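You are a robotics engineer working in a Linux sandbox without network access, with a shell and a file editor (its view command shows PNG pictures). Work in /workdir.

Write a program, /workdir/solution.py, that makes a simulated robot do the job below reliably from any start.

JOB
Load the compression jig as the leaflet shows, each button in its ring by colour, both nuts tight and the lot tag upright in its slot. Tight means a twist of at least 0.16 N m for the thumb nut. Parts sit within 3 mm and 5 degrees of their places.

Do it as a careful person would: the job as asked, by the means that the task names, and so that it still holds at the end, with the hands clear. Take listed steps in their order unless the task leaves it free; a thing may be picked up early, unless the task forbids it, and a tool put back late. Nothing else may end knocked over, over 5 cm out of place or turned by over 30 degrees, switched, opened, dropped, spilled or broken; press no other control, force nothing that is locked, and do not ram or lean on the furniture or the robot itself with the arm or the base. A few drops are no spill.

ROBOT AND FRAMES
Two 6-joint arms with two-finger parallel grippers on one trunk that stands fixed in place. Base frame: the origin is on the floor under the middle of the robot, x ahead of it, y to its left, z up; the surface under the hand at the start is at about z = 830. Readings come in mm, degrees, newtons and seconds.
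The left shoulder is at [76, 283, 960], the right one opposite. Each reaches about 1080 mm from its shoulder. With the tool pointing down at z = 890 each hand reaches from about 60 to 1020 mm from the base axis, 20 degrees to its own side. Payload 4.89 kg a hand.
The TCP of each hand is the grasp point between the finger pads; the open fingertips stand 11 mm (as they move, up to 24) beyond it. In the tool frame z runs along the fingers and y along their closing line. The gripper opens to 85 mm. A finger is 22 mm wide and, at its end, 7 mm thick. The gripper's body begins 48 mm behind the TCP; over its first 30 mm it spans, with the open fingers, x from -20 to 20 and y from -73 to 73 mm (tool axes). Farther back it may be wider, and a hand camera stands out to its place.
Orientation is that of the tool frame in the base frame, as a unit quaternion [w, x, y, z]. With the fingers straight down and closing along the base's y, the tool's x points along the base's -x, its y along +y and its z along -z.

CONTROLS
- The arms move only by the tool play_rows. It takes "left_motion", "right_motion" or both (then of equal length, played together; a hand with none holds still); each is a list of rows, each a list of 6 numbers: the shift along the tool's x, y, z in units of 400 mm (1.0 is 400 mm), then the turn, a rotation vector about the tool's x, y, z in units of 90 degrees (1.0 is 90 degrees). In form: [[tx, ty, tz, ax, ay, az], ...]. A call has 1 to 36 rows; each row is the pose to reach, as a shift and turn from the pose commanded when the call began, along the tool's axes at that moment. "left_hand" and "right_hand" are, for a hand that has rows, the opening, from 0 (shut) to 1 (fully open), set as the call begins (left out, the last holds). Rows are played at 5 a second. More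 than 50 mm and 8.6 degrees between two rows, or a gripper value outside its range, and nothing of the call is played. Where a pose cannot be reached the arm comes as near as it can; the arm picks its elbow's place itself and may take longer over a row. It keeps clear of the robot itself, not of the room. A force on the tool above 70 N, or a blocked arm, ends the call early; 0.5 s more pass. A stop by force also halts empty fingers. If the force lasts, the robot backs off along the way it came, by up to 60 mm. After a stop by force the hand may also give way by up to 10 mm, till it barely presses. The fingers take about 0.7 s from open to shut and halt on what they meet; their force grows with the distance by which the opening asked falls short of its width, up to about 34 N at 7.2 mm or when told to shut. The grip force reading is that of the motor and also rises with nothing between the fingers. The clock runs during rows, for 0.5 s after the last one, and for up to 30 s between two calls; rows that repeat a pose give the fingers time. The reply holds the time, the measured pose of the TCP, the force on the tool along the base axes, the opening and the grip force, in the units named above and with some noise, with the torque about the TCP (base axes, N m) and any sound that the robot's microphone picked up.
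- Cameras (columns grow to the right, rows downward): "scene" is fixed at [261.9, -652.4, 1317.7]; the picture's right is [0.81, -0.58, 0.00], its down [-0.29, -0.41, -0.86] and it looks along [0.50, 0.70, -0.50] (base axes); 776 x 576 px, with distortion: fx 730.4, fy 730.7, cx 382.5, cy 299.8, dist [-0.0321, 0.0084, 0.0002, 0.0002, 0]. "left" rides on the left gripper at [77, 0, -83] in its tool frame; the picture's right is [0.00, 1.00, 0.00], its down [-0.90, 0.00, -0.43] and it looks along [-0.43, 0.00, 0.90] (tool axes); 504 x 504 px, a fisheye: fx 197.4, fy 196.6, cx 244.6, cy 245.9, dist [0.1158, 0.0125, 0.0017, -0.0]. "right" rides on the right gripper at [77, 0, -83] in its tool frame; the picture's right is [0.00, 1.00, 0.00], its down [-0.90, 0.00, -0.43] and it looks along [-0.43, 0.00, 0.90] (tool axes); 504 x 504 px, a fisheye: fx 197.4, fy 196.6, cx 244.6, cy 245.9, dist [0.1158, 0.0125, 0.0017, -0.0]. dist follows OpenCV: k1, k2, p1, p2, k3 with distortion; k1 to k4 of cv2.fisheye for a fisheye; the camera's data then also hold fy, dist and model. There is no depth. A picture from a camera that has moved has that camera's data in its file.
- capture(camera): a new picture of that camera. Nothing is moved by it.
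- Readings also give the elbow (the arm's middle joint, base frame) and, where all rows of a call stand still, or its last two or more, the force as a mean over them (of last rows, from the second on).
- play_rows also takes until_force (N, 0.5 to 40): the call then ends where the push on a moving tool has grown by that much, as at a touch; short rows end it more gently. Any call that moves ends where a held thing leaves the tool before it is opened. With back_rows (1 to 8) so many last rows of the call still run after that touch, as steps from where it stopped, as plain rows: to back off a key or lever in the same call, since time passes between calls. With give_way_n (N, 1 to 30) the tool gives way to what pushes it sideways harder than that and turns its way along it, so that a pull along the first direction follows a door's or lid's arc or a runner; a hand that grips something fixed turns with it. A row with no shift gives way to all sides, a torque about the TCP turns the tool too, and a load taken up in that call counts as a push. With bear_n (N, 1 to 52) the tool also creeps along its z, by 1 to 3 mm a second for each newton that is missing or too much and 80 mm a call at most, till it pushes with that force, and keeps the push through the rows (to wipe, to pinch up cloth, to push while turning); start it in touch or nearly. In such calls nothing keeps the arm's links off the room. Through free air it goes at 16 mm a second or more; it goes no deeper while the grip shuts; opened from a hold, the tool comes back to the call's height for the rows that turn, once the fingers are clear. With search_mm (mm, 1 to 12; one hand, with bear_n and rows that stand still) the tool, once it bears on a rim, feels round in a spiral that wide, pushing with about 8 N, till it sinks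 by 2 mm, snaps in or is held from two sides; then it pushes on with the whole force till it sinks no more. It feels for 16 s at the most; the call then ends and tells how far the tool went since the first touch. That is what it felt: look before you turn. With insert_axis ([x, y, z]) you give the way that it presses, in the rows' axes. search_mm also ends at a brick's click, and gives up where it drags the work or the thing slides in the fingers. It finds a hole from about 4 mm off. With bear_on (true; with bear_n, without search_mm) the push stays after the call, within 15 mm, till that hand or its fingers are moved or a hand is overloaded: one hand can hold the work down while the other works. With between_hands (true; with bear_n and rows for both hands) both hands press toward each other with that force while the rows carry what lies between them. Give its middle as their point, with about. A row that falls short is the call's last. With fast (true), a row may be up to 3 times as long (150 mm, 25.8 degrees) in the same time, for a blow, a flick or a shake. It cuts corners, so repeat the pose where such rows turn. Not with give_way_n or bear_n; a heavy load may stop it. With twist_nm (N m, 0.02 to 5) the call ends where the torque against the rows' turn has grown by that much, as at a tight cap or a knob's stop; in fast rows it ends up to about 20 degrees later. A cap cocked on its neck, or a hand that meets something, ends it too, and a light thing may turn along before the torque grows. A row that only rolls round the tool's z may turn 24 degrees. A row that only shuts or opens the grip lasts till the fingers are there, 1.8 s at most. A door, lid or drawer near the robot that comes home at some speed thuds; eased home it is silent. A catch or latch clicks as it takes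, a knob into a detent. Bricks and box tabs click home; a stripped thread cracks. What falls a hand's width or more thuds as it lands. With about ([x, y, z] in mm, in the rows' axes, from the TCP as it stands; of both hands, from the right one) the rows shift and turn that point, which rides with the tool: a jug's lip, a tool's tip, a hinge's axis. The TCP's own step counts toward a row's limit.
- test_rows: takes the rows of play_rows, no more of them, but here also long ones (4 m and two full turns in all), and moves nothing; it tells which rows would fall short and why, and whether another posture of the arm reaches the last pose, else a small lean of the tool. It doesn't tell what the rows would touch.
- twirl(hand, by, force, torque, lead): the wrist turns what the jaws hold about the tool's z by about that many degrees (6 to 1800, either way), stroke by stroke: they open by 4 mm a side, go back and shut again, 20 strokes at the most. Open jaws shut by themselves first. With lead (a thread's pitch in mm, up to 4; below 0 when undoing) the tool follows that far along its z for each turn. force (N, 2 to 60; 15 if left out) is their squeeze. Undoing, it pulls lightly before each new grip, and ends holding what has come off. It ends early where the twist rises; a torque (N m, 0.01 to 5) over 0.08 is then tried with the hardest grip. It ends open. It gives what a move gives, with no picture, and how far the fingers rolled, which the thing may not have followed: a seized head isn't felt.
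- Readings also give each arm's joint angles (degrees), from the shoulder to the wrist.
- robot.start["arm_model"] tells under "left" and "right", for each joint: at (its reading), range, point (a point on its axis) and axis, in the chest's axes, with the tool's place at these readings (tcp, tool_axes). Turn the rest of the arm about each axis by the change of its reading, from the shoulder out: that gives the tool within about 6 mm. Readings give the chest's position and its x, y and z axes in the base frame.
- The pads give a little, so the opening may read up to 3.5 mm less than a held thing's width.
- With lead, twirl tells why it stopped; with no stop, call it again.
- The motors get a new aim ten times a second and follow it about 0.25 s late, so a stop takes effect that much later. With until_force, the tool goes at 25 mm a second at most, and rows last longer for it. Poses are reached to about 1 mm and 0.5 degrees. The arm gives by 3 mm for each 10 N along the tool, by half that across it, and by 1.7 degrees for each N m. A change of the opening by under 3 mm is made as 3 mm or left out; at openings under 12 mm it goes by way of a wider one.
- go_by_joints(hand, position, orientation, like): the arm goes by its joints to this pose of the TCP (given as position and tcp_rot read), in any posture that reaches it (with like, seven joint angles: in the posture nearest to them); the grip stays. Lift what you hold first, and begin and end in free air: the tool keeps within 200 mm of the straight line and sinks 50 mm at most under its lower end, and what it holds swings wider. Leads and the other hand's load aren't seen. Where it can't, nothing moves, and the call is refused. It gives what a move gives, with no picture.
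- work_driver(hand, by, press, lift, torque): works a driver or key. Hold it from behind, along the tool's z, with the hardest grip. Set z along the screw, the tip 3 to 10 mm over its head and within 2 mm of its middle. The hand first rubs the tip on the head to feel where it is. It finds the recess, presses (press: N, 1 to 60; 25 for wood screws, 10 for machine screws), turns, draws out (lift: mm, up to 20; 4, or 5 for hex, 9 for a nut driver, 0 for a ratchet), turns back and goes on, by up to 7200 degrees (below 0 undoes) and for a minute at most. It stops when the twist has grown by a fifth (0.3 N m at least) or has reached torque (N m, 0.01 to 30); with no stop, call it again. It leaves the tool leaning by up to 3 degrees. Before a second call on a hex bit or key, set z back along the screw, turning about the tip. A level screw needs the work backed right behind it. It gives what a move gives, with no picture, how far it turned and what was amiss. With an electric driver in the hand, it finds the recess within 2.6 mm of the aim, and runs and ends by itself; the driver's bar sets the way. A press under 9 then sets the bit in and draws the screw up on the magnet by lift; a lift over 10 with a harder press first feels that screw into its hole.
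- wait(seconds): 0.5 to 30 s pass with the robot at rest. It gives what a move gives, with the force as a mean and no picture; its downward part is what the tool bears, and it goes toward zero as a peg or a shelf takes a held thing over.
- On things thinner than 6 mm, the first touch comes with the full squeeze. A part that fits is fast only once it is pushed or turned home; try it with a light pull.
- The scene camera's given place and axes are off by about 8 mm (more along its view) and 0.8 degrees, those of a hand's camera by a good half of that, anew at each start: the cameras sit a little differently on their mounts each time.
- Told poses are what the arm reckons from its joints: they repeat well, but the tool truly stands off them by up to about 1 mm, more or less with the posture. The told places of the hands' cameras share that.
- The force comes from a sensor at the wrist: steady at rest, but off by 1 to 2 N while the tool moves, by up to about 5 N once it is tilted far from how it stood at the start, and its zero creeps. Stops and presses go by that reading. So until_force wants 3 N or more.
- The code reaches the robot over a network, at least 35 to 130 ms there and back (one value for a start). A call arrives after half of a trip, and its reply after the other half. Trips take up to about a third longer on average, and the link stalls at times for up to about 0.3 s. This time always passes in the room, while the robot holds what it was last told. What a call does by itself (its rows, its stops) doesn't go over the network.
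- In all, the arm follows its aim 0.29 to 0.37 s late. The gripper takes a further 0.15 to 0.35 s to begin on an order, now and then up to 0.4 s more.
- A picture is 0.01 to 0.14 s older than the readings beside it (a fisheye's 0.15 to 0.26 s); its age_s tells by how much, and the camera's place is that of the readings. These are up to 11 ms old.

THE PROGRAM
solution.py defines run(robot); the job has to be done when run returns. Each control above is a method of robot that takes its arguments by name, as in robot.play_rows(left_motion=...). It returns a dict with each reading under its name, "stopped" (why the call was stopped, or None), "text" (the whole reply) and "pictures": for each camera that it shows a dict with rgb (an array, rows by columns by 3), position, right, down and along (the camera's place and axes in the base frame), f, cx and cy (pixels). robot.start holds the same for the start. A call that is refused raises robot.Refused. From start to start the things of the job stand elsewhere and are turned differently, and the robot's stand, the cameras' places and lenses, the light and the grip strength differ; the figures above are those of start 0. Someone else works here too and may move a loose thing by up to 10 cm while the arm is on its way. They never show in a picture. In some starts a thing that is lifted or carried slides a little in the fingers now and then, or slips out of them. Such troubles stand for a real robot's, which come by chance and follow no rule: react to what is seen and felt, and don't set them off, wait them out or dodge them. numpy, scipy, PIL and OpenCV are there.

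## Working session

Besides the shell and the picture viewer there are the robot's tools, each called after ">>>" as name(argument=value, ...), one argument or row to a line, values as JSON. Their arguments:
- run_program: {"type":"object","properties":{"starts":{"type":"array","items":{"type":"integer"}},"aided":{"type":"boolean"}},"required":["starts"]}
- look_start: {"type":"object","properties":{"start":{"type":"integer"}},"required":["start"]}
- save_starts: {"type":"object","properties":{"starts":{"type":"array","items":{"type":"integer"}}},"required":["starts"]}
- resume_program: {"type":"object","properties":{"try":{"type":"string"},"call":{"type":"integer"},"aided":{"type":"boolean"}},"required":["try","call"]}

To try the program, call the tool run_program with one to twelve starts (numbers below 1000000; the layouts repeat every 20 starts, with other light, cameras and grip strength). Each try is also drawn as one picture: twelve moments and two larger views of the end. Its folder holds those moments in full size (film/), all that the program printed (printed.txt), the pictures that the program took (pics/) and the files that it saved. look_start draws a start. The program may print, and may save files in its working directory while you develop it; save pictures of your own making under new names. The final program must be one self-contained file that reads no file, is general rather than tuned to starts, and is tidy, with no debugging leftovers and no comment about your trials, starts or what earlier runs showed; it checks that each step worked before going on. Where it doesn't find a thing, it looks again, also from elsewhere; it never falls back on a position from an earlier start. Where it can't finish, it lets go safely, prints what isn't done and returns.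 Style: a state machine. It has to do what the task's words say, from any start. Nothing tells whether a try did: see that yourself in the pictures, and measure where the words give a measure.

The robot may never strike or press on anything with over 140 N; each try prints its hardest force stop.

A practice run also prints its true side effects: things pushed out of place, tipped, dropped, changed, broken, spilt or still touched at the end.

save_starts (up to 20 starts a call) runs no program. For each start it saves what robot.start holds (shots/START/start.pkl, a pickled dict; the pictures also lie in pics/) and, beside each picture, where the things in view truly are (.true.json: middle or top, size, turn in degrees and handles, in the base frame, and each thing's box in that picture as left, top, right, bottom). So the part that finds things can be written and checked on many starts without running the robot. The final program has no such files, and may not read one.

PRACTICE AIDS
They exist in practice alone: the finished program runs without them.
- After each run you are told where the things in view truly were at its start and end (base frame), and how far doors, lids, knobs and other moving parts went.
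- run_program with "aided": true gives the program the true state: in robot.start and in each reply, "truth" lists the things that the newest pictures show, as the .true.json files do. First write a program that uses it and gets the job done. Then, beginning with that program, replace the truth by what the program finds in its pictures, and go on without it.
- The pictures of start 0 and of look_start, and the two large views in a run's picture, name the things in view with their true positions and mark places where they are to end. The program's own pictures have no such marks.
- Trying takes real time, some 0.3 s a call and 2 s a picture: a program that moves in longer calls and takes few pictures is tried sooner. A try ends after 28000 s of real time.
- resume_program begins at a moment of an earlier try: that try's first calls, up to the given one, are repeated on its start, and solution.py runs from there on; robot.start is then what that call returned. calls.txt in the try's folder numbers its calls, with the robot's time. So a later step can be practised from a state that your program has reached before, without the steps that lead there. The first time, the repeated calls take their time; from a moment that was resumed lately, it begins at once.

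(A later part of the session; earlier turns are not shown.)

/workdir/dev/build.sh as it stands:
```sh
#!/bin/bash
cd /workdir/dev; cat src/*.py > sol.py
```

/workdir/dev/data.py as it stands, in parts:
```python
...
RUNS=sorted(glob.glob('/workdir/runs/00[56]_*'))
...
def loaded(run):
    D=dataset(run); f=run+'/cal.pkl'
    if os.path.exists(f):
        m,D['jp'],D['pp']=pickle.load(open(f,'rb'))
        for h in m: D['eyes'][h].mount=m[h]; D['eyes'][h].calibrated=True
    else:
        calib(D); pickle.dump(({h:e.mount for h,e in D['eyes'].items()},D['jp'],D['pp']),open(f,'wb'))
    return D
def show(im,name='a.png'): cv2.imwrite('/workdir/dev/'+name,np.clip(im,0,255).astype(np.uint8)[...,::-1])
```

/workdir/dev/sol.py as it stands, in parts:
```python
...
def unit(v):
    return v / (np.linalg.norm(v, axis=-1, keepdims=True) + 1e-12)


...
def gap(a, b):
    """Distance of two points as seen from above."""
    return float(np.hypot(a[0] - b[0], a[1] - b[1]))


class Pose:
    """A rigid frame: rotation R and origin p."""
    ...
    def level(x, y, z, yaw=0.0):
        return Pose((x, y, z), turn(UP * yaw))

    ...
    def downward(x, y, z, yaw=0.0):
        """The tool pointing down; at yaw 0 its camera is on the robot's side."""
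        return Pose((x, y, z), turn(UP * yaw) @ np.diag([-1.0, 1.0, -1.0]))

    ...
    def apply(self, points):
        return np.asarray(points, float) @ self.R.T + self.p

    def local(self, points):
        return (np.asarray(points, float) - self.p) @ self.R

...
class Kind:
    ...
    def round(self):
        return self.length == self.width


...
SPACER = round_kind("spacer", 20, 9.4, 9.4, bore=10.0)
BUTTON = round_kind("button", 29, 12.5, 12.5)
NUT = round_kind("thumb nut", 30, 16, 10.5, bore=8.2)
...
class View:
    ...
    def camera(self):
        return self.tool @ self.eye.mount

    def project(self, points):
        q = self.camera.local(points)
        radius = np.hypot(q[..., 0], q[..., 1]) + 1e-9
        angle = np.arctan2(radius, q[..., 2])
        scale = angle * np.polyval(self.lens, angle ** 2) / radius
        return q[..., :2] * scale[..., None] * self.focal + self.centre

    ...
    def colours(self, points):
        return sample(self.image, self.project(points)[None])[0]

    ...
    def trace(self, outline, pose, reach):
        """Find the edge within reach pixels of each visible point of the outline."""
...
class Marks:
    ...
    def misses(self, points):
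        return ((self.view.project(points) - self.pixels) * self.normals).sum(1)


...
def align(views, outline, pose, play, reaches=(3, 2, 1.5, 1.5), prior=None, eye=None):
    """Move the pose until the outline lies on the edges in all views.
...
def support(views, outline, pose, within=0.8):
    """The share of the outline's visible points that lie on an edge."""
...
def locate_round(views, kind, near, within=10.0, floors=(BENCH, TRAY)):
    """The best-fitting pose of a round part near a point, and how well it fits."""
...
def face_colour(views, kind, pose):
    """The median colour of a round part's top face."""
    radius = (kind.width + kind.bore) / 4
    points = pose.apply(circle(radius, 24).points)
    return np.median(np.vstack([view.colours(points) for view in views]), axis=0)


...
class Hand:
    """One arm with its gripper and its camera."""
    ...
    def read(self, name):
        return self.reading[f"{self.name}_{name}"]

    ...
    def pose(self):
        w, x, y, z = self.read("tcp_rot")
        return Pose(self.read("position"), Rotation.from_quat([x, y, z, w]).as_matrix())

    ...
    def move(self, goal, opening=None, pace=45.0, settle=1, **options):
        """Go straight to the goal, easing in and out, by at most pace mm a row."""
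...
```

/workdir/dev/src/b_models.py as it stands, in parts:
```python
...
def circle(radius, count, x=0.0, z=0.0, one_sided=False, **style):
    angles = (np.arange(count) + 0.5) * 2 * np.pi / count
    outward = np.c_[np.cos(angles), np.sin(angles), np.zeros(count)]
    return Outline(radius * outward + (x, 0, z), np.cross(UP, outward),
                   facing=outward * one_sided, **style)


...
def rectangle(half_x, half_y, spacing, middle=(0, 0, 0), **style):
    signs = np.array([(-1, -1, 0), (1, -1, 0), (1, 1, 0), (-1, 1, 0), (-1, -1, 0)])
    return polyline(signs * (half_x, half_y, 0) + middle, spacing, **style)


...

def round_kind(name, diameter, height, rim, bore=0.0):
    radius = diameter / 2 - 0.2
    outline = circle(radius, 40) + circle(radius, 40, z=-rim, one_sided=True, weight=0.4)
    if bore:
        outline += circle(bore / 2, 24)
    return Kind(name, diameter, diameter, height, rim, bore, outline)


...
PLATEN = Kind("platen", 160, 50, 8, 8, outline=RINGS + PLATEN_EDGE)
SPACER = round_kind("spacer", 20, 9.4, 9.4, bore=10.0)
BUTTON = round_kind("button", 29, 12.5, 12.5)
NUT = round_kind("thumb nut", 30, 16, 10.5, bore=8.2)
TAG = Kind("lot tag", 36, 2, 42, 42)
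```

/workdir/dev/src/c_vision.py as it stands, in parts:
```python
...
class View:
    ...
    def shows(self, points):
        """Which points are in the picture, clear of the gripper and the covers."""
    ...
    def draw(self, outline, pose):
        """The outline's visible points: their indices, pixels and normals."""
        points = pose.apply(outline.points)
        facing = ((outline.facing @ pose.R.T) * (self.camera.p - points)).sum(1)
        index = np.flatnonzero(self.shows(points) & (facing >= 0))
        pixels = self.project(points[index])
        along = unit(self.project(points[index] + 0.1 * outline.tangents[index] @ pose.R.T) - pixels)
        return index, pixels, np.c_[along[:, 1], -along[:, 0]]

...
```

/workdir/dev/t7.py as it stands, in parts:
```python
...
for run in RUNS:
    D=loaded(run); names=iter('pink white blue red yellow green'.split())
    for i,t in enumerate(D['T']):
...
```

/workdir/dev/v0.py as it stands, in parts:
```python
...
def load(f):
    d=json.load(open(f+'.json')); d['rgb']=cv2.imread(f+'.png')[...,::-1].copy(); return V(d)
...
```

>>> resume_program(
  try="011_start13",
  call=289,
  aided=true,
)

```text
start 13: the program ran to its end; ended at 811 s after 124 calls; force stops 0; side effects: none; picture: runs/012_start13/film.png
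truly, at the start (base frame, mm): compression jig middle [662.0, -82.0, 865.0], turned -163.0 degrees; steel spacer middle [506.0, 271.0, 843.0], turned 66.0 degrees; steel spacer middle [511.0, -5.0, 835.0], turned -116.0 degrees; test button middle [619.0, 144.0, 844.0], turned 120.0 degrees; test button middle [525.0, 163.0, 844.0], turned -19.0 degrees; test button middle [602.0, 291.0, 844.0], turned -103.0 degrees; platen middle [604.0, -280.0, 850.0], turned -90.0 degrees; steel spacer middle [736.0, 102.0, 835.0], turned 15.0 degrees; steel spacer middle [545.0, 341.0, 843.0], turned 134.0 degrees; test button middle [514.0, -80.0, 836.0], turned -108.0 degrees; test button middle [686.0, 36.0, 836.0], turned -89.0 degrees; test button middle [664.0, 264.0, 844.0], turned 75.0 degrees; platen middle [692.0, -280.0, 850.0], turned -90.0 degrees; lot tag middle [700.0, -405.0, 859.0], turned 0.0 degrees; thumb nut middle [577.0, -492.0, 838.0], turned -60.0 degrees; thumb nut middle [657.0, -453.0, 838.0], turned 58.0 degrees
truly, at the end (base frame, mm): compression jig middle [662.0, -82.0, 865.0], turned -163.0 degrees; steel spacer middle [599.0, -101.0, 853.0], turned -99.0 degrees; platen middle [662.0, -82.0, 864.0], turned -163.0 degrees; steel spacer middle [599.0, -101.0, 873.0], turned 152.0 degrees; test button middle [697.0, -70.0, 875.0], turned -91.0 degrees; test button middle [628.0, -92.0, 875.0], turned 92.0 degrees; platen middle [662.0, -82.0, 885.0], turned -163.0 degrees; lot tag middle [700.0, -405.0, 859.0], turned 0.0 degrees; thumb nut middle [725.0, -63.0, 898.0], turned -60.0 degrees; thumb nut middle [657.0, -453.0, 838.0], turned 58.0 degrees; parts board middle [579.0, 229.0, 834.0], turned -103.0 degrees; table sign middle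 [850.0, 80.0, 885.0], turned 94.0 degrees; parts board middle [640.0, -305.0, 840.0], turned -90.0 degrees; leaflet middle [951.0, -289.0, 963.0], turned -87.0 degrees
start [724.7 -63.7 918.6] yaw -8.8 tilt 2.3 w 44.6 F [0.6, 1.1, -0.7] M [-0.16, 0.08, 0.02] 8.0 2 | the twist at the wrist rose to the torque asked for [([725.0, -63.0, 898.0], -55.0)]
twirl 0.25 [724.7 -62.4 917.5] yaw -12.2 tilt 0.0 w 45.2 F [0.7, 0.8, -0.7] M [-0.13, 0.1, 0.02] 0.0 2 | the twist at the wrist rose to the torque asked for [([725.0, -63.0, 898.0], -59.0)]
twirl 0.35 [725.4 -62.7 917.4] yaw -17.2 tilt 0.0 w 45.5 F [0.5, 1.0, -0.2] M [-0.15, 0.07, 0.02] 16.0 2 | the twist at the wrist rose to the torque asked for [([725.0, -63.0, 898.0], -60.0)]
gripped [724.6 -62.9 917.7] yaw 0.2 tilt 0.2 w 30.0 F [1.0, 3.8, -0.1] M [-0.12, 0.11, 0.01] None None |  [([725.0, -63.0, 898.0], -60.0)]
turn [724.6 -62.9 917.6] yaw -0.5 tilt 0.2 w 30.0 F [0.4, 1.2, -0.3] M [-0.15, 0.08, 0.24] None None |  [([725.0, -63.0, 898.0], -60.0)]
turn [724.6 -62.9 917.6] yaw -1.6 tilt 0.2 w 30.0 F [0.7, 0.7, -0.5] M [-0.11, 0.07, 0.22] None None |  [([725.0, -63.0, 898.0], -60.0)]
turn [724.6 -62.9 917.6] yaw -2.3 tilt 0.3 w 30.0 F [0.8, 0.6, -0.2] M [-0.08, 0.1, 0.22] None None |  [([725.0, -63.0, 898.0], -60.0)]
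turn [724.6 -62.9 917.6] yaw -3.4 tilt 0.4 w 30.0 F [0.5, 0.9, 0.1] M [-0.16, 0.06, 0.18] None None |  [([725.0, -63.0, 898.0], -60.0)]
turn [724.5 -62.9 917.6] yaw -4.2 tilt 0.4 w 30.0 F [0.7, 0.5, -0.2] M [-0.07, 0.08, 0.15] None None |  [([725.0, -63.0, 898.0], -60.0)]
turn [724.6 -62.9 917.6] yaw -5.6 tilt 0.3 w 29.7 F [0.6, 1.0, -0.3] M [-0.17, 0.06, 0.15] None None |  [([725.0, -63.0, 898.0], -60.0)]
turn [724.8 -62.9 917.6] yaw -6.4 tilt 0.3 w 29.7 F [-1.1, 2.9, -0.3] M [-0.13, 0.11, 0.12] None None |  [([725.0, -63.0, 898.0], -60.0)]
turn [724.9 -62.9 917.6] yaw -7.7 tilt 0.2 w 29.7 F [1.0, 0.8, -0.4] M [-0.1, 0.08, 0.12] None None |  [([725.0, -63.0, 898.0], -60.0)]
open [724.9 -62.9 917.6] yaw -7.8 tilt 0.2 w 44.9 F [0.9, 0.7, -0.3] M [-0.1, 0.12, 0.01] None None |  [([725.0, -63.0, 898.0], -60.0)]
```

```bash
cd /workdir/runs/012_start13; python - <<'EOF'
import numpy as np,cv2
np.set_printoptions(precision=2,suppress=True,linewidth=200)
a=np.load('lat.npy'); e=a[:,7:10]-a[:,4:7]
for s in (1.5,4,15): m=a[:,0]==s; print(s,e[m].mean(0),e[m].std(0),e[m].min(0),e[m].max(0))
for k in range(3):
    best=max((abs(np.exp(2j*np.pi*a[:,10+k]/p).mean()),p) for p in np.arange(0.4,2,0.001)); print(k,best)
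print(np.c_[a[:14,0],e[:14],a[:14,10:]])
im=cv2.imread('v.png'); cv2.imwrite('/workdir/dev/a.png',cv2.resize(im[130:400,100:400],None,fx=3,fy=3,interpolation=cv2.INTER_CUBIC))
EOF
```

```text
1.5 [-0.45  0.07 -0.  ] [0.32 0.26 0.31] [-1.19 -0.65 -0.54] [0.14 0.56 0.81]
4 [-0.43  0.03 -0.02] [0.2  0.2  0.23] [-0.78 -0.47 -0.48] [-0.02  0.47  0.33]
15 [-0.5   0.03 -0.03] [0.31 0.27 0.26] [-1.11 -0.43 -0.62] [0.08 0.48 0.42]
0 (np.float64(0.2879222317435592), np.float64(0.8120000000000004))
1 (np.float64(0.2795684347086296), np.float64(0.8380000000000004))
2 (np.float64(0.24825101991176088), np.float64(0.8750000000000004))
[[  1.5   -0.18   0.4   -0.54 599.5  299.8  959.1 ]
 [  4.    -0.07   0.26  -0.47 598.8  296.2  957.1 ]
 [ 15.     0.08   0.35  -0.35 588.7  305.2  963.8 ]
 [  1.5   -0.48  -0.    -0.2  590.6  304.2  963.5 ]
 [  4.    -0.29  -0.02   0.14 594.1  303.6  964.6 ]
 [ 15.    -0.26  -0.15  -0.28 606.2  294.7  966.  ]
 [  1.5   -0.7    0.05  -0.44 605.9  296.2  966.  ]
 [  4.    -0.59  -0.47  -0.03 602.2  294.6  964.2 ]
 [ 15.    -0.45  -0.37   0.1  589.3  298.8  970.8 ]
 [  1.5   -0.57  -0.2   -0.37 590.7  298.6  970.6 ]
 [  4.    -0.5   -0.37  -0.28 594.5  298.   969.6 ]
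 [ 15.    -0.99   0.4   -0.18 590.7  303.4  955.9 ]
 [  1.5   -0.08  -0.26   0.07 591.1  302.4  955.  ]
 [  4.    -0.02   0.13  -0.37 589.1  300.2  953.1 ]]
```

View /workdir/dev/a.png

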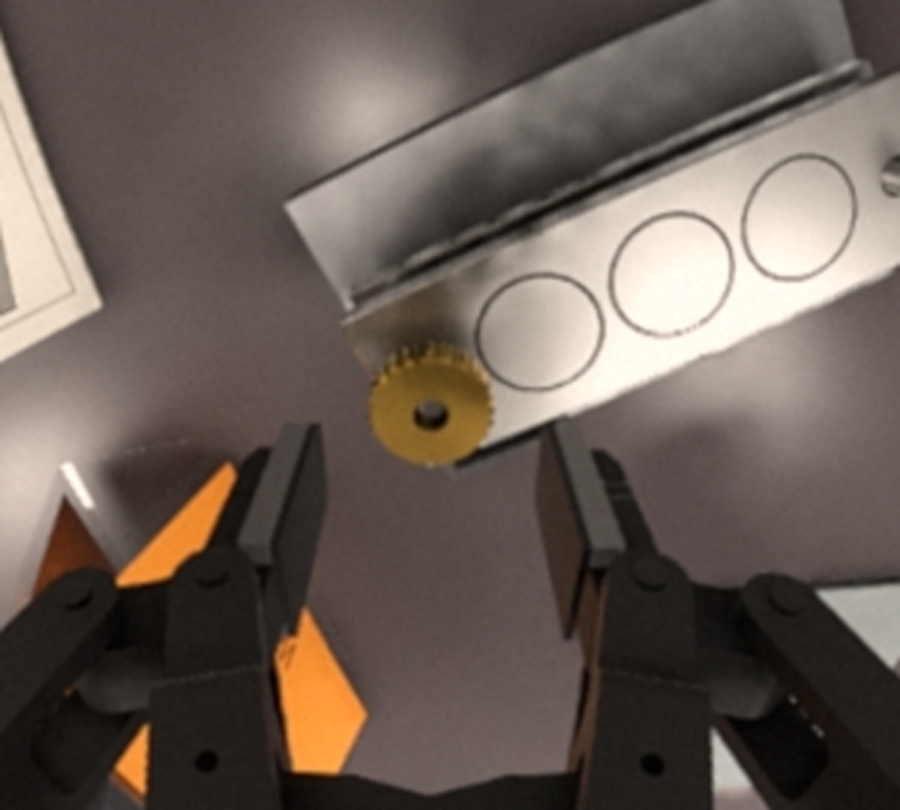

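```bash
cd /workdir/runs/012_start13; python - <<'EOF'
import numpy as np
np.set_printoptions(precision=2,suppress=True,linewidth=200)
a=np.load('lat.npy'); e=a[:,7:10]-a[:,4:7]; e-=e.mean(0); u=a[:,1:4]/a[:,:1]
for s in (1.5,4,15):
    m=a[:,0]==s; X=np.c_[u[m],np.ones(m.sum())]; W=np.linalg.lstsq(X,e[m],rcond=None)[0]; print(s,W[:3].ravel(),(e[m]-X@W).std(0))
print('autocorr',[np.corrcoef(e[1:,k],e[:-1,k])[0,1].round(2) for k in range(3)])
# 3D lattice search
P=a[:,10:13]-a[0,10:13]; best=[]
g=np.arange(-1.6,1.6,0.01)
for kz in np.arange(0,1.6,0.01):
    S=abs(np.einsum('an,bn->ab',np.exp(2j*np.pi*np.outer(g,P[:,0]))*np.exp(2j*np.pi*kz*P[:,2]),np.exp(2j*np.pi*np.outer(g,P[:,1]))))/len(P)
    i,j=np.unravel_index((S*(np.hypot(np.hypot(g[:,None],g[None]),kz)>0.3)).argmax(),S.shape); best.append((S[i,j],g[i],g[j],kz))
print(np.array(sorted(best)[::-1][:8]))
EOF
```

```text
1.5 [-0.32  0.   -0.1   0.01 -0.07  0.09  0.16 -0.13 -0.08] [0.26 0.24 0.3 ]
4 [-0.06 -0.06 -0.08  0.03 -0.02  0.04  0.   -0.08 -0.24] [0.2  0.19 0.19]
15 [-0.11 -0.02 -0.07 -0.04  0.1   0.02 -0.05  0.07 -0.06] [0.3  0.26 0.25]
autocorr [np.float64(0.12), np.float64(0.26), np.float64(0.39)]
[[ 0.41  1.31  0.21  0.91]
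 [ 0.4   1.15 -1.25  0.56]
 [ 0.4  -1.3   0.32  0.7 ]
 [ 0.4   1.35  0.66  0.85]
 [ 0.4   1.38 -1.23  0.89]
 [ 0.4   0.77 -1.47  0.96]
 [ 0.4   0.56 -0.42  0.48]
 [ 0.4  -0.15  0.71  0.51]]
```

```bash
cd /workdir/dev
cat > exp2.py <<'EOF'
np.set_printoptions(precision=2,suppress=True,linewidth=200)
def run(robot):
    L=Hand(robot,'left')
    L.move(Pose.downward(700,100,990,0),settle=3); p0=L.pose; cmd=np.zeros(3)
    def step(d,n=1):
        nonlocal cmd
        d=np.array(d,float); cmd=cmd+d
        L.reading=robot.play_rows(left_motion=[[*(d*min(1,k/n)/400),0,0,0] for k in range(1,n+3)]); return p0.local(L.pose.p)-cmd
    print(np.array([step((0.15,0,5*(-1)**i)) for i in range(14)]).T)
    print(np.array([step((0,0.15,5*(-1)**i)) for i in range(14)]).T)
    print(np.array([step((0,0,3)) for i in range(14)]).T)
    print(np.array([step((0,0,-20*(-1)**i),5) for i in range(10)]).T)
    print(np.array([step((0.15,0.15,-20*(-1)**i),5) for i in range(14)]).T)
EOF
cat sol.py exp2.py > ../solution.py
```

```text
(no output)
```

>>> run_program(
  starts=[13],
  aided=true,
)

```text
start 13: the program ran to its end; ended at 113 s after 67 calls; force stops 0; side effects: none; picture: runs/013_start13/film.png
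truly, at the start (base frame, mm): compression jig middle [662.0, -82.0, 865.0], turned -163.0 degrees; steel spacer middle [506.0, 271.0, 843.0], turned 66.0 degrees; steel spacer middle [511.0, -5.0, 835.0], turned -116.0 degrees; test button middle [619.0, 144.0, 844.0], turned 120.0 degrees; test button middle [525.0, 163.0, 844.0], turned -19.0 degrees; test button middle [602.0, 291.0, 844.0], turned -103.0 degrees; platen middle [604.0, -280.0, 850.0], turned -90.0 degrees; steel spacer middle [736.0, 102.0, 835.0], turned 15.0 degrees; steel spacer middle [545.0, 341.0, 843.0], turned 134.0 degrees; test button middle [514.0, -80.0, 836.0], turned -108.0 degrees; test button middle [686.0, 36.0, 836.0], turned -89.0 degrees; test button middle [664.0, 264.0, 844.0], turned 75.0 degrees; platen middle [692.0, -280.0, 850.0], turned -90.0 degrees; lot tag middle [700.0, -405.0, 859.0], turned 0.0 degrees; thumb nut middle [577.0, -492.0, 838.0], turned -60.0 degrees; thumb nut middle [657.0, -453.0, 838.0], turned 58.0 degrees
truly, at the end (base frame, mm): compression jig middle [662.0, -82.0, 865.0], turned -163.0 degrees; steel spacer middle [506.0, 271.0, 843.0], turned 66.0 degrees; steel spacer middle [511.0, -5.0, 835.0], turned -116.0 degrees; test button middle [619.0, 144.0, 844.0], turned 120.0 degrees; test button middle [525.0, 163.0, 844.0], turned -19.0 degrees; test button middle [602.0, 291.0, 844.0], turned -103.0 degrees; platen middle [604.0, -280.0, 850.0], turned -90.0 degrees; steel spacer middle [736.0, 102.0, 835.0], turned 15.0 degrees; steel spacer middle [545.0, 341.0, 843.0], turned 134.0 degrees; test button middle [514.0, -80.0, 836.0], turned -108.0 degrees; test button middle [686.0, 36.0, 836.0], turned -89.0 degrees; test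 button middle [664.0, 264.0, 844.0], turned 75.0 degrees; platen middle [692.0, -280.0, 850.0], turned -90.0 degrees; lot tag middle [700.0, -405.0, 859.0], turned 0.0 degrees; thumb nut middle [577.0, -492.0, 838.0], turned -60.0 degrees; thumb nut middle [657.0, -453.0, 838.0], turned 58.0 degrees
[[ 0.05  0.1  -0.15 -0.4   0.05  0.1  -0.35  0.1  -0.05 -0.4  -0.35 -0.6  -0.75 -0.8 ]
 [ 0.   -0.2   0.   -0.1  -0.7  -0.7  -0.6  -0.3  -0.1  -0.4  -0.4  -0.4  -0.3  -0.4 ]
 [ 0.   -0.3  -0.1  -0.1   0.1   0.1   0.2   0.    0.5   0.1   0.4  -0.1   0.2   0.  ]]
[[-1.   -0.5  -0.6  -0.4  -0.6  -0.5  -0.5  -0.7   0.1  -0.1  -0.1   0.    0.1  -0.7 ]
 [-0.65 -0.   -0.25 -0.6  -0.65 -1.   -0.85 -1.1  -0.35 -0.6  -0.85 -0.9  -1.05 -0.4 ]
 [ 0.3   0.    0.1   0.    0.4   0.1   0.5   0.3   0.1  -0.1   0.   -0.3   0.1  -0.2 ]]
[[-0.5 -0.7 -0.7  0.  -0.7  0.   0.1  0.  -0.1  0.   0.   0.   0.1 -0.1]
 [-0.6 -0.7 -0.4 -1.2 -0.5 -1.1 -1.3 -1.2 -1.3 -1.4 -1.4 -1.2 -1.2 -1.3]
 [-0.1 -0.2 -0.1 -0.2 -0.1 -0.2 -0.3 -0.1 -0.1  0.1 -0.1  0.  -0.1  0. ]]
[[-0.5 -0.4 -0.9 -0.9 -0.6 -0.8 -0.5 -0.5 -0.2 -0.3]
 [-0.4 -0.5 -1.1 -0.9 -0.8 -0.8 -0.6 -0.6 -0.6 -0.7]
 [ 0.2  0.2  0.2 -0.1 -0.2  0.   0.2  0.2  0.1  0.2]]
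[[-0.25 -0.5  -0.35 -0.5  -0.45 -0.7  -0.55 -1.   -0.95 -1.2  -0.85 -1.1  -1.35 -1.7 ]
 [-0.65 -1.   -0.95 -1.2  -1.25 -1.4  -1.45 -1.6  -1.55 -2.   -1.55 -1.6  -1.85 -2.1 ]
 [ 0.2  -0.2   0.3   0.    0.3   0.    0.3   0.    0.5  -0.3   0.4  -0.2  -0.2  -0.2 ]]
```

```bash
cd /workdir/dev
cat > t9.py <<'EOF'
from data import *
D=pickle.load(open('/workdir/runs/009_start13/log.pkl','rb'))
ims=[]
for e in D['log']:
    if e['tag'] in('held spacer','held button','held thumb nut') or e['tag']=='placed spacer':
        im=e['pic']['rgb']; c=(245,290) if e['tag'][0]=='h' else (245,240)
        ims.append(cv2.resize(im[c[1]-45:c[1]+45,c[0]-45:c[0]+45],(270,270),interpolation=cv2.INTER_CUBIC))
ims+=[0*ims[0]]*(-len(ims)%5); show(np.vstack([np.hstack(ims[i:i+5]) for i in range(0,len(ims),5)]))
EOF
python t9.py
```

```text
(no output)
```

View /workdir/dev/a.png

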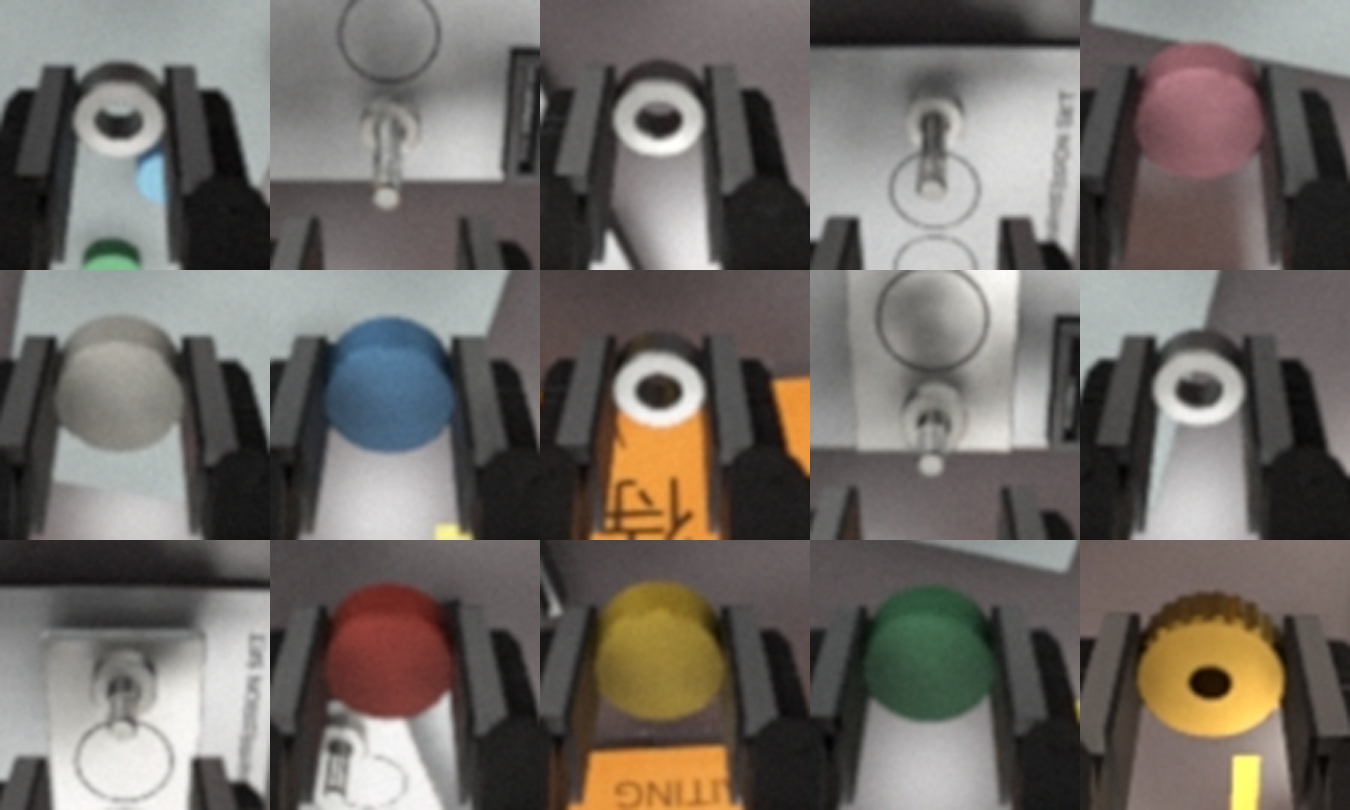

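```bash
cd /workdir/dev; cat > t10.py <<'EOF'
from data import *
K={'steel spacer':SPACER,'test button':BUTTON,'thumb nut':NUT}
res={}
for run in RUNS:
    D=loaded(run)
    for i,t in enumerate(D['T']):
        if t['name'] not in K: continue
        k=K[t['name']]; vs=D['views'](('A',i))+D['views'](('B',i))
        if t['tilt']: continue
        floor=830 if t['centre'][2]-k.height/2<834 else 838
        p=Pose.level(*t['centre'][:2],floor+k.height)
        p=align(vs,k.outline,p,(50,50,.01,.01,.01,.01),(2,1.5,1.5))
        if min(support([v],k.outline,p) for v in vs)<.5: continue
        for vi,v in enumerate(vs):
            m=v.trace(k.outline,p,2); P=p.apply(k.outline.points[m.index]); miss=m.misses(P)
            out=unit(k.outline.points[m.index]*(1,1,0)); rate=(m.misses(P+0.1*out)-miss)/0.1
            r=-miss/rate; side=out@unit((v.camera.p-p.p)*(1,1,0))
            for g,(a,b) in dict(top=(0,40),bot=(40,80),bore=(80,999)).items():
                for s,sel in dict(near=side>.5,lat=abs(side)<.5,far=side<-.5).items():
                    q=(m.index>=a)&(m.index<b)&sel&(m.strength>0)
                    if q.sum()>2: res.setdefault((k.name,'AB'[vi],g,s),[]).append(np.median(r[q]))
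for key in sorted(res): a=np.array(res[key]); print(key,len(a),'med %.2f'%np.median(a),'mad %.2f'%(1.48*np.median(abs(a-np.median(a)))),'std %.2f'%a.std())
EOF
python t10.py
```

```text
('button', 'A', 'bot', 'lat') 8 med -0.67 mad 0.86 std 0.72
('button', 'A', 'bot', 'near') 56 med -0.60 mad 0.42 std 0.40
('button', 'A', 'top', 'far') 56 med 0.03 mad 0.18 std 0.19
('button', 'A', 'top', 'lat') 56 med -0.03 mad 0.20 std 0.19
('button', 'A', 'top', 'near') 56 med -0.00 mad 0.18 std 0.20
('button', 'B', 'bot', 'lat') 54 med -0.15 mad 0.15 std 0.21
('button', 'B', 'bot', 'near') 56 med -0.39 mad 0.14 std 0.15
('button', 'B', 'top', 'far') 56 med -0.11 mad 0.12 std 0.14
('button', 'B', 'top', 'lat') 56 med -0.17 mad 0.22 std 0.22
('button', 'B', 'top', 'near') 56 med 0.13 mad 0.17 std 0.17
('spacer', 'A', 'bore', 'far') 42 med -0.35 mad 0.26 std 0.25
('spacer', 'A', 'bore', 'lat') 42 med -0.37 mad 0.18 std 0.15
('spacer', 'A', 'bore', 'near') 42 med -0.36 mad 0.20 std 0.20
('spacer', 'A', 'bot', 'lat') 14 med -0.96 mad 0.69 std 0.67
('spacer', 'A', 'bot', 'near') 42 med -1.00 mad 0.32 std 0.38
('spacer', 'A', 'top', 'far') 42 med -0.14 mad 0.14 std 0.17
('spacer', 'A', 'top', 'lat') 42 med -0.25 mad 0.24 std 0.18
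('spacer', 'A', 'top', 'near') 42 med -0.27 mad 0.18 std 0.25
('spacer', 'B', 'bore', 'far') 42 med -0.41 mad 0.30 std 0.31
('spacer', 'B', 'bore', 'lat') 42 med -0.36 mad 0.15 std 0.17
('spacer', 'B', 'bore', 'near') 42 med -0.39 mad 0.13 std 0.16
('spacer', 'B', 'bot', 'lat') 42 med -0.07 mad 0.37 std 0.66
('spacer', 'B', 'bot', 'near') 42 med -0.34 mad 0.16 std 0.18
('spacer', 'B', 'top', 'far') 42 med -0.06 mad 0.12 std 0.13
('spacer', 'B', 'top', 'lat') 42 med -0.17 mad 0.10 std 0.12
('spacer', 'B', 'top', 'near') 42 med 0.19 mad 0.11 std 0.18
('thumb nut', 'A', 'bore', 'far') 21 med -0.14 mad 0.16 std 0.19
('thumb nut', 'A', 'bore', 'lat') 21 med -0.02 mad 0.11 std 0.09
('thumb nut', 'A', 'bore', 'near') 21 med 0.02 mad 0.16 std 0.13
('thumb nut', 'A', 'bot', 'lat') 1 med -1.64 mad 0.00 std 0.00
('thumb nut', 'A', 'bot', 'near') 21 med -1.31 mad 0.20 std 0.26
('thumb nut', 'A', 'top', 'far') 21 med -0.65 mad 0.21 std 0.14
('thumb nut', 'A', 'top', 'lat') 21 med -0.65 mad 0.04 std 0.08
('thumb nut', 'A', 'top', 'near') 21 med -0.65 mad 0.21 std 0.18
('thumb nut', 'B', 'bore', 'far') 21 med -0.00 mad 0.12 std 0.12
('thumb nut', 'B', 'bore', 'lat') 21 med -0.04 mad 0.10 std 0.10
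('thumb nut', 'B', 'bore', 'near') 21 med -0.09 mad 0.15 std 0.15
('thumb nut', 'B', 'bot', 'lat') 20 med -0.16 mad 0.33 std 0.43
('thumb nut', 'B', 'bot', 'near') 21 med -0.30 mad 0.18 std 0.21
('thumb nut', 'B', 'top', 'far') 21 med -0.58 mad 0.15 std 0.14
('thumb nut', 'B', 'top', 'lat') 21 med -0.66 mad 0.07 std 0.10
('thumb nut', 'B', 'top', 'near') 21 med -0.44 mad 0.16 std 0.18
```

```bash
cd /workdir/dev; python - <<'EOF'
import re
p='src/b_models.py'; s=open(p).read()
s=s.replace('''def round_kind(name, diameter, height, rim, bore=0.0):
    radius = diameter / 2 - 0.2
    outline = circle(radius, 40) + circle(radius, 40, z=-rim, one_sided=True, weight=0.4)
''','''def round_kind(name, diameter, height, rim, bevel, bore=0.0):
    outline = (circle(diameter / 2 - bevel, 40)
               + circle(diameter / 2 - 0.3, 40, z=0.3 - rim, one_sided=True, weight=0.4))
''')
s=s.replace('round_kind("spacer", 20, 9.4, 9.4, bore=10.0)','round_kind("spacer", 20, 9.4, 9.4, bevel=0.3, bore=9.3)')
s=s.replace('round_kind("button", 29, 12.5, 12.5)','round_kind("button", 29, 12.5, 12.5, bevel=0.25)')
s=s.replace('round_kind("thumb nut", 30, 16, 10.5, bore=8.2)','round_kind("thumb nut", 30, 16, 10.5, bevel=0.8, bore=8.1)')
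open(p,'w').write(s)
p='src/c_vision.py'; s=open(p).read()
s=s.replace('''        facing = ((outline.facing @ pose.R.T) * (self.camera.p - points)).sum(1)
        index = np.flatnonzero(self.shows(points) & (facing >= 0))
''','''        facing = ((outline.facing @ pose.R.T) * unit(self.camera.p - points)).sum(1)
        index = np.flatnonzero(self.shows(points) & (facing >= 0.2 * outline.facing.any(1)))
''')
open(p,'w').write(s)
EOF
./build.sh; python t7.py 2>&1 | cut -c1-150
cat > t11.py <<'EOF'
from data import *
K={'steel spacer':SPACER,'test button':BUTTON,'thumb nut':NUT}
rows=[]
for run in RUNS:
    D=loaded(run); names=iter('pink white blue red yellow green'.split())
    for i,t in enumerate(D['T']):
        if t['name'] not in K: continue
        k=K[t['name']]; vs=D['views'](('A',i))+D['views'](('B',i))
        p,s=locate_round(vs,k,np.array(t['centre']))
        if s<.55: continue
        n=k.name
        for v in vs+[v for v in D['views']('survey') if v.shows(p.p) and gap(v.camera.p,p.p)<220]:
            if v not in vs: q,s=locate_round([v],k,np.array(t['centre']),4)
            else: q=p
            rows.append((n,v in vs,face_colour([v],k,q),run[-7:],i))
pickle.dump(rows,open('col.pkl','wb'))
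im=np.zeros((600,1440,3),np.uint8)
for n,close,c,run,i in rows:
    h,s,v=cv2.cvtColor((c/255).astype(np.float32)[None,None],cv2.COLOR_RGB2HSV)[0,0]
    x,y=int((h+60)%360*4),int(590-s*580); col=tuple(int(u) for u in c)
    if n=='button': cv2.circle(im,(x,y),6,col,-1 if close else 1)
    elif n=='spacer': cv2.drawMarker(im,(x,y),col,cv2.MARKER_CROSS,8)
    else: cv2.rectangle(im,(x-5,y-5),(x+5,y+5),col,-1 if close else 1)
for h in range(-60,300,20): cv2.putText(im,str(h),((h+60)*4,12),0,.4,(255,255,255))
for s in range(0,10): cv2.putText(im,str(s/10),(0,int(590-s*58)),0,.4,(255,255,255))
show(im)
EOF
python t11.py
```

```text
start12 spacer s 0.78 [0.37 0.44] err [ 0.02 -0.54 -0.61] tilt 27/31
start12 spacer s 0.69 [0.35 0.41] err [-0.01 -0.   -0.01] tilt 33/36
start12 button s 0.80 [0.23 0.5 ] err [-0.24 -0.16 -0.42] tilt 26/27
start15 thumb nut s 0.65 [0.35 0.56] err [-0.44  0.13  0.83] tilt 47/46
_start1 button s 0.84 [0.28 0.54] err [-0.21  0.13  0.4 ] tilt 17/18
_start1 button s 0.75 [0.29 0.48] err [ 0.76 -0.21 -2.15] tilt 30/33
_start1 button s 0.74 [0.24 0.5 ] err [ 0.45 -0.43 -0.33] tilt 19/21
start10 button s 0.74 [0.23 0.48] err [ 0.71 -1.18  0.33] tilt 28/25
start10 button s 0.73 [0.27 0.49] err [-1.77 -0.76  2.49] tilt 0/29
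start10 button s 0.77 [0.63 0.51] err [ 0.12 -1.03 -0.43] tilt 24/25
start14 spacer s 0.90 [0.39 0.44] err [-1.91  0.49  3.32] tilt 0/0
start16 spacer s 0.64 [0.28 0.38] err [ 0.62  1.3  -0.31] tilt 38/40
start16 button s 0.75 [0.27 0.5 ] err [ 0.16  0.13 -0.22] tilt 24/26
start17 spacer s 0.47 [0.26 0.23] err [-0.77 -0.6   4.87] tilt 0/0
start17 button s 0.82 [0.28 0.54] err [ 0.03 -0.94 -2.2 ] tilt 22/25
start17 thumb nut s 0.74 [0.39 0.71] err [ 0.06  0.19 -1.5 ] tilt 41/44
start20 button s 0.72 [0.26 0.49] err [ 0.33  1.67 -2.02] tilt 17/29
_start4 button s 0.75 [0.3 0.5] err [-0.77  0.14  0.32] tilt 22/24
_start4 button s 0.71 [0.26 0.47] err [-1.05  0.69 -2.91] tilt 0/33
_start4 button s 0.66 [0.25 0.43] err [-0.54 -0.45  0.  ] tilt 20/21
_start6 button s 0.72 [0.24 0.45] err [ 2.19 -0.3  -0.65] tilt 21/20
_start6 button s 0.59 [0.24 0.38] err [ 2.23 -0.03 -0.91] tilt 34/36
_start6 thumb nut s 0.69 [0.37 0.64] err [-0.29  0.12  1.04] tilt 46/44
_start7 button s 0.48 [0.16 0.32] err [ 0.39 -0.31  0.64] tilt 0/0
_start7 spacer s 0.64 [0.37 0.34] err [ 0.88 -0.49  0.81] tilt 38/43
t 0.10352945327758789
spacer 44 
  mean [ 0.86  0.35  0.39 -0.06 -0.05 -0.37  0.    0.   -0.3   2.24] 
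  std  [0.09 0.05 0.06 0.59 0.51 1.16 0.   0.   1.21 9.9 ] 
  min  [ 0.47  0.26  0.23 -1.91 -1.62 -1.88  0.    0.   -6.49 -4.09] 
  max  [ 0.93  0.45  0.57  1.5   0.79  4.87  0.    0.    0.99 66.69]
button 57 
  mean [ 0.82  0.26  0.54  0.02 -0.02 -0.04  0.    0.   -0.04  0.04] 
  std  [0.08 0.04 0.05 0.63 0.44 0.54 0.   0.   0.19 0.9 ] 
  min  [ 0.48  0.16  0.32 -1.32 -0.88 -1.77  0.    0.   -0.6  -1.61] 
  max  [0.89 0.46 0.59 1.89 1.02 0.99 0.   0.   0.75 2.93]
thumb nut 21 
  mean [ 0.88  0.34  0.86  0.14 -0.12  0.05  0.    0.    0.01  0.2 ] 
  std  [0.03 0.02 0.04 0.5  0.49 0.4  0.   0.   0.03 0.61] 
  min  [ 0.76  0.29  0.7  -0.87 -1.57 -0.62  0.    0.   -0.02 -0.76] 
  max  [0.92 0.38 0.9  1.14 0.59 0.84 0.   0.   0.14 1.63]
```

View /workdir/dev/a.png

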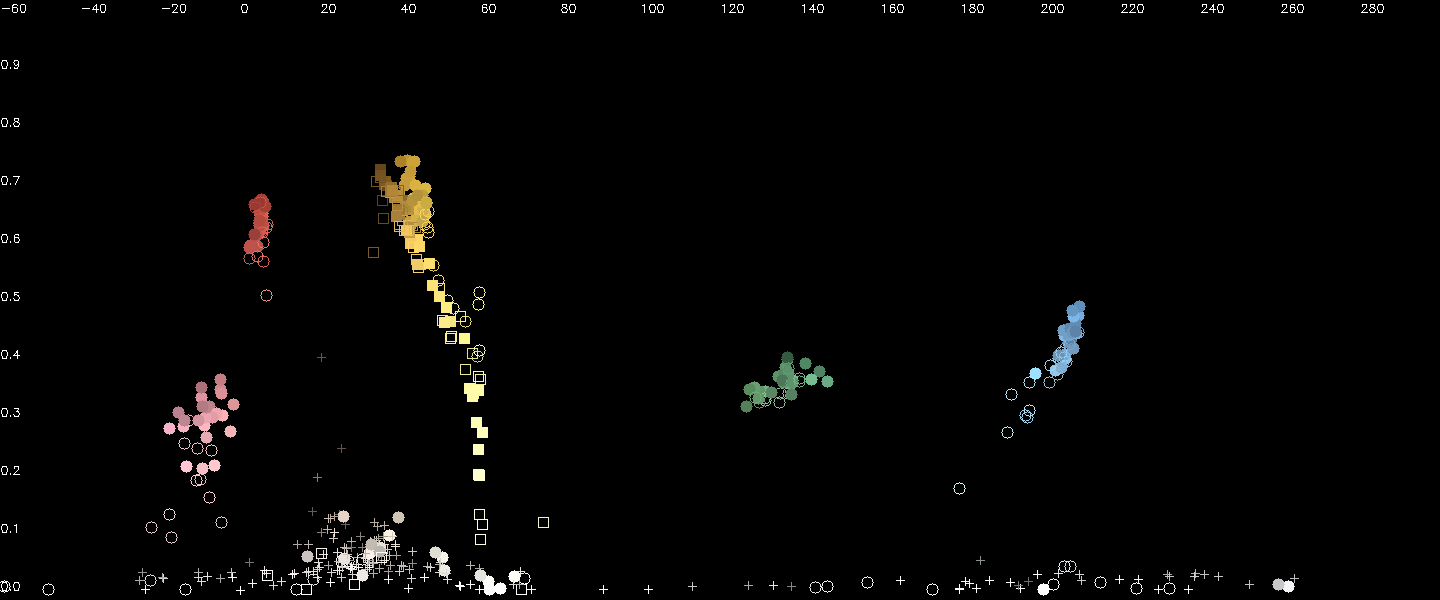

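```bash
cd /workdir/dev; cat > t12.py <<'EOF'
from data import *
ims=[]
for run in RUNS[:10:2]:
    D=loaded(run); i,t=[(i,t) for i,t in enumerate(D['T']) if t['name']=='lot tag'][0]; c=np.array(t['centre'])
    vs=D['views'](('A',i))+D['views'](('B',i))+sorted(D['views']('survey','right'),key=lambda v:gap(v.camera.p,c))[:2]+D['views']('platen')[1:2]+D['views']('platen')[5:]
    for v in vs:
        u=v.project(c).round().astype(int); im=cv2.getRectSubPix(v.image,(70,70),tuple(map(float,u))); ims.append(cv2.resize(im,(210,210),interpolation=cv2.INTER_CUBIC))
        P=Pose.level(*c,t['yaw']).apply([(x,0,z) for x in(-15,15) for z in (0,8,16)]); col=np.median(v.colours(P),0)
        print(cv2.cvtColor((col/255).astype(np.float32)[None,None],cv2.COLOR_RGB2HSV)[0,0],end=' ')
    print()
show(np.vstack([np.hstack(ims[i:i+6]) for i in range(0,len(ims),6)]))
EOF
python t12.py
```

```text
[17.8   0.54  0.79] [17.15  0.53  0.51] [16.82  0.52  0.48] [18.12  0.66  0.7 ] [18.8  0.6  0.6] [18.5   0.73  0.56] 
[18.22  0.51  0.85] [17.65  0.58  0.66] [16.32  0.53  0.48] [20.58  0.7   0.77] [23.09  0.65  0.65] [20.24  0.72  0.72] 
[17.    0.57  0.68] [15.89  0.55  0.57] [12.81  0.41  0.47] [19.61  0.67  0.51] [21.67  0.62  0.58] [17.99  0.73  0.55] 
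[18.86  0.58  0.62] [19.68  0.63  0.42] [16.2   0.5   0.49] [16.23  0.63  0.33] [16.37  0.62  0.79] [21.39  0.79  0.77] 
[17.8   0.62  0.63] [16.21  0.57  0.66] [17.21  0.59  0.6 ] [19.11  0.78  0.46] [20.26  0.7   0.63] [19.17  0.76  0.58] 
```

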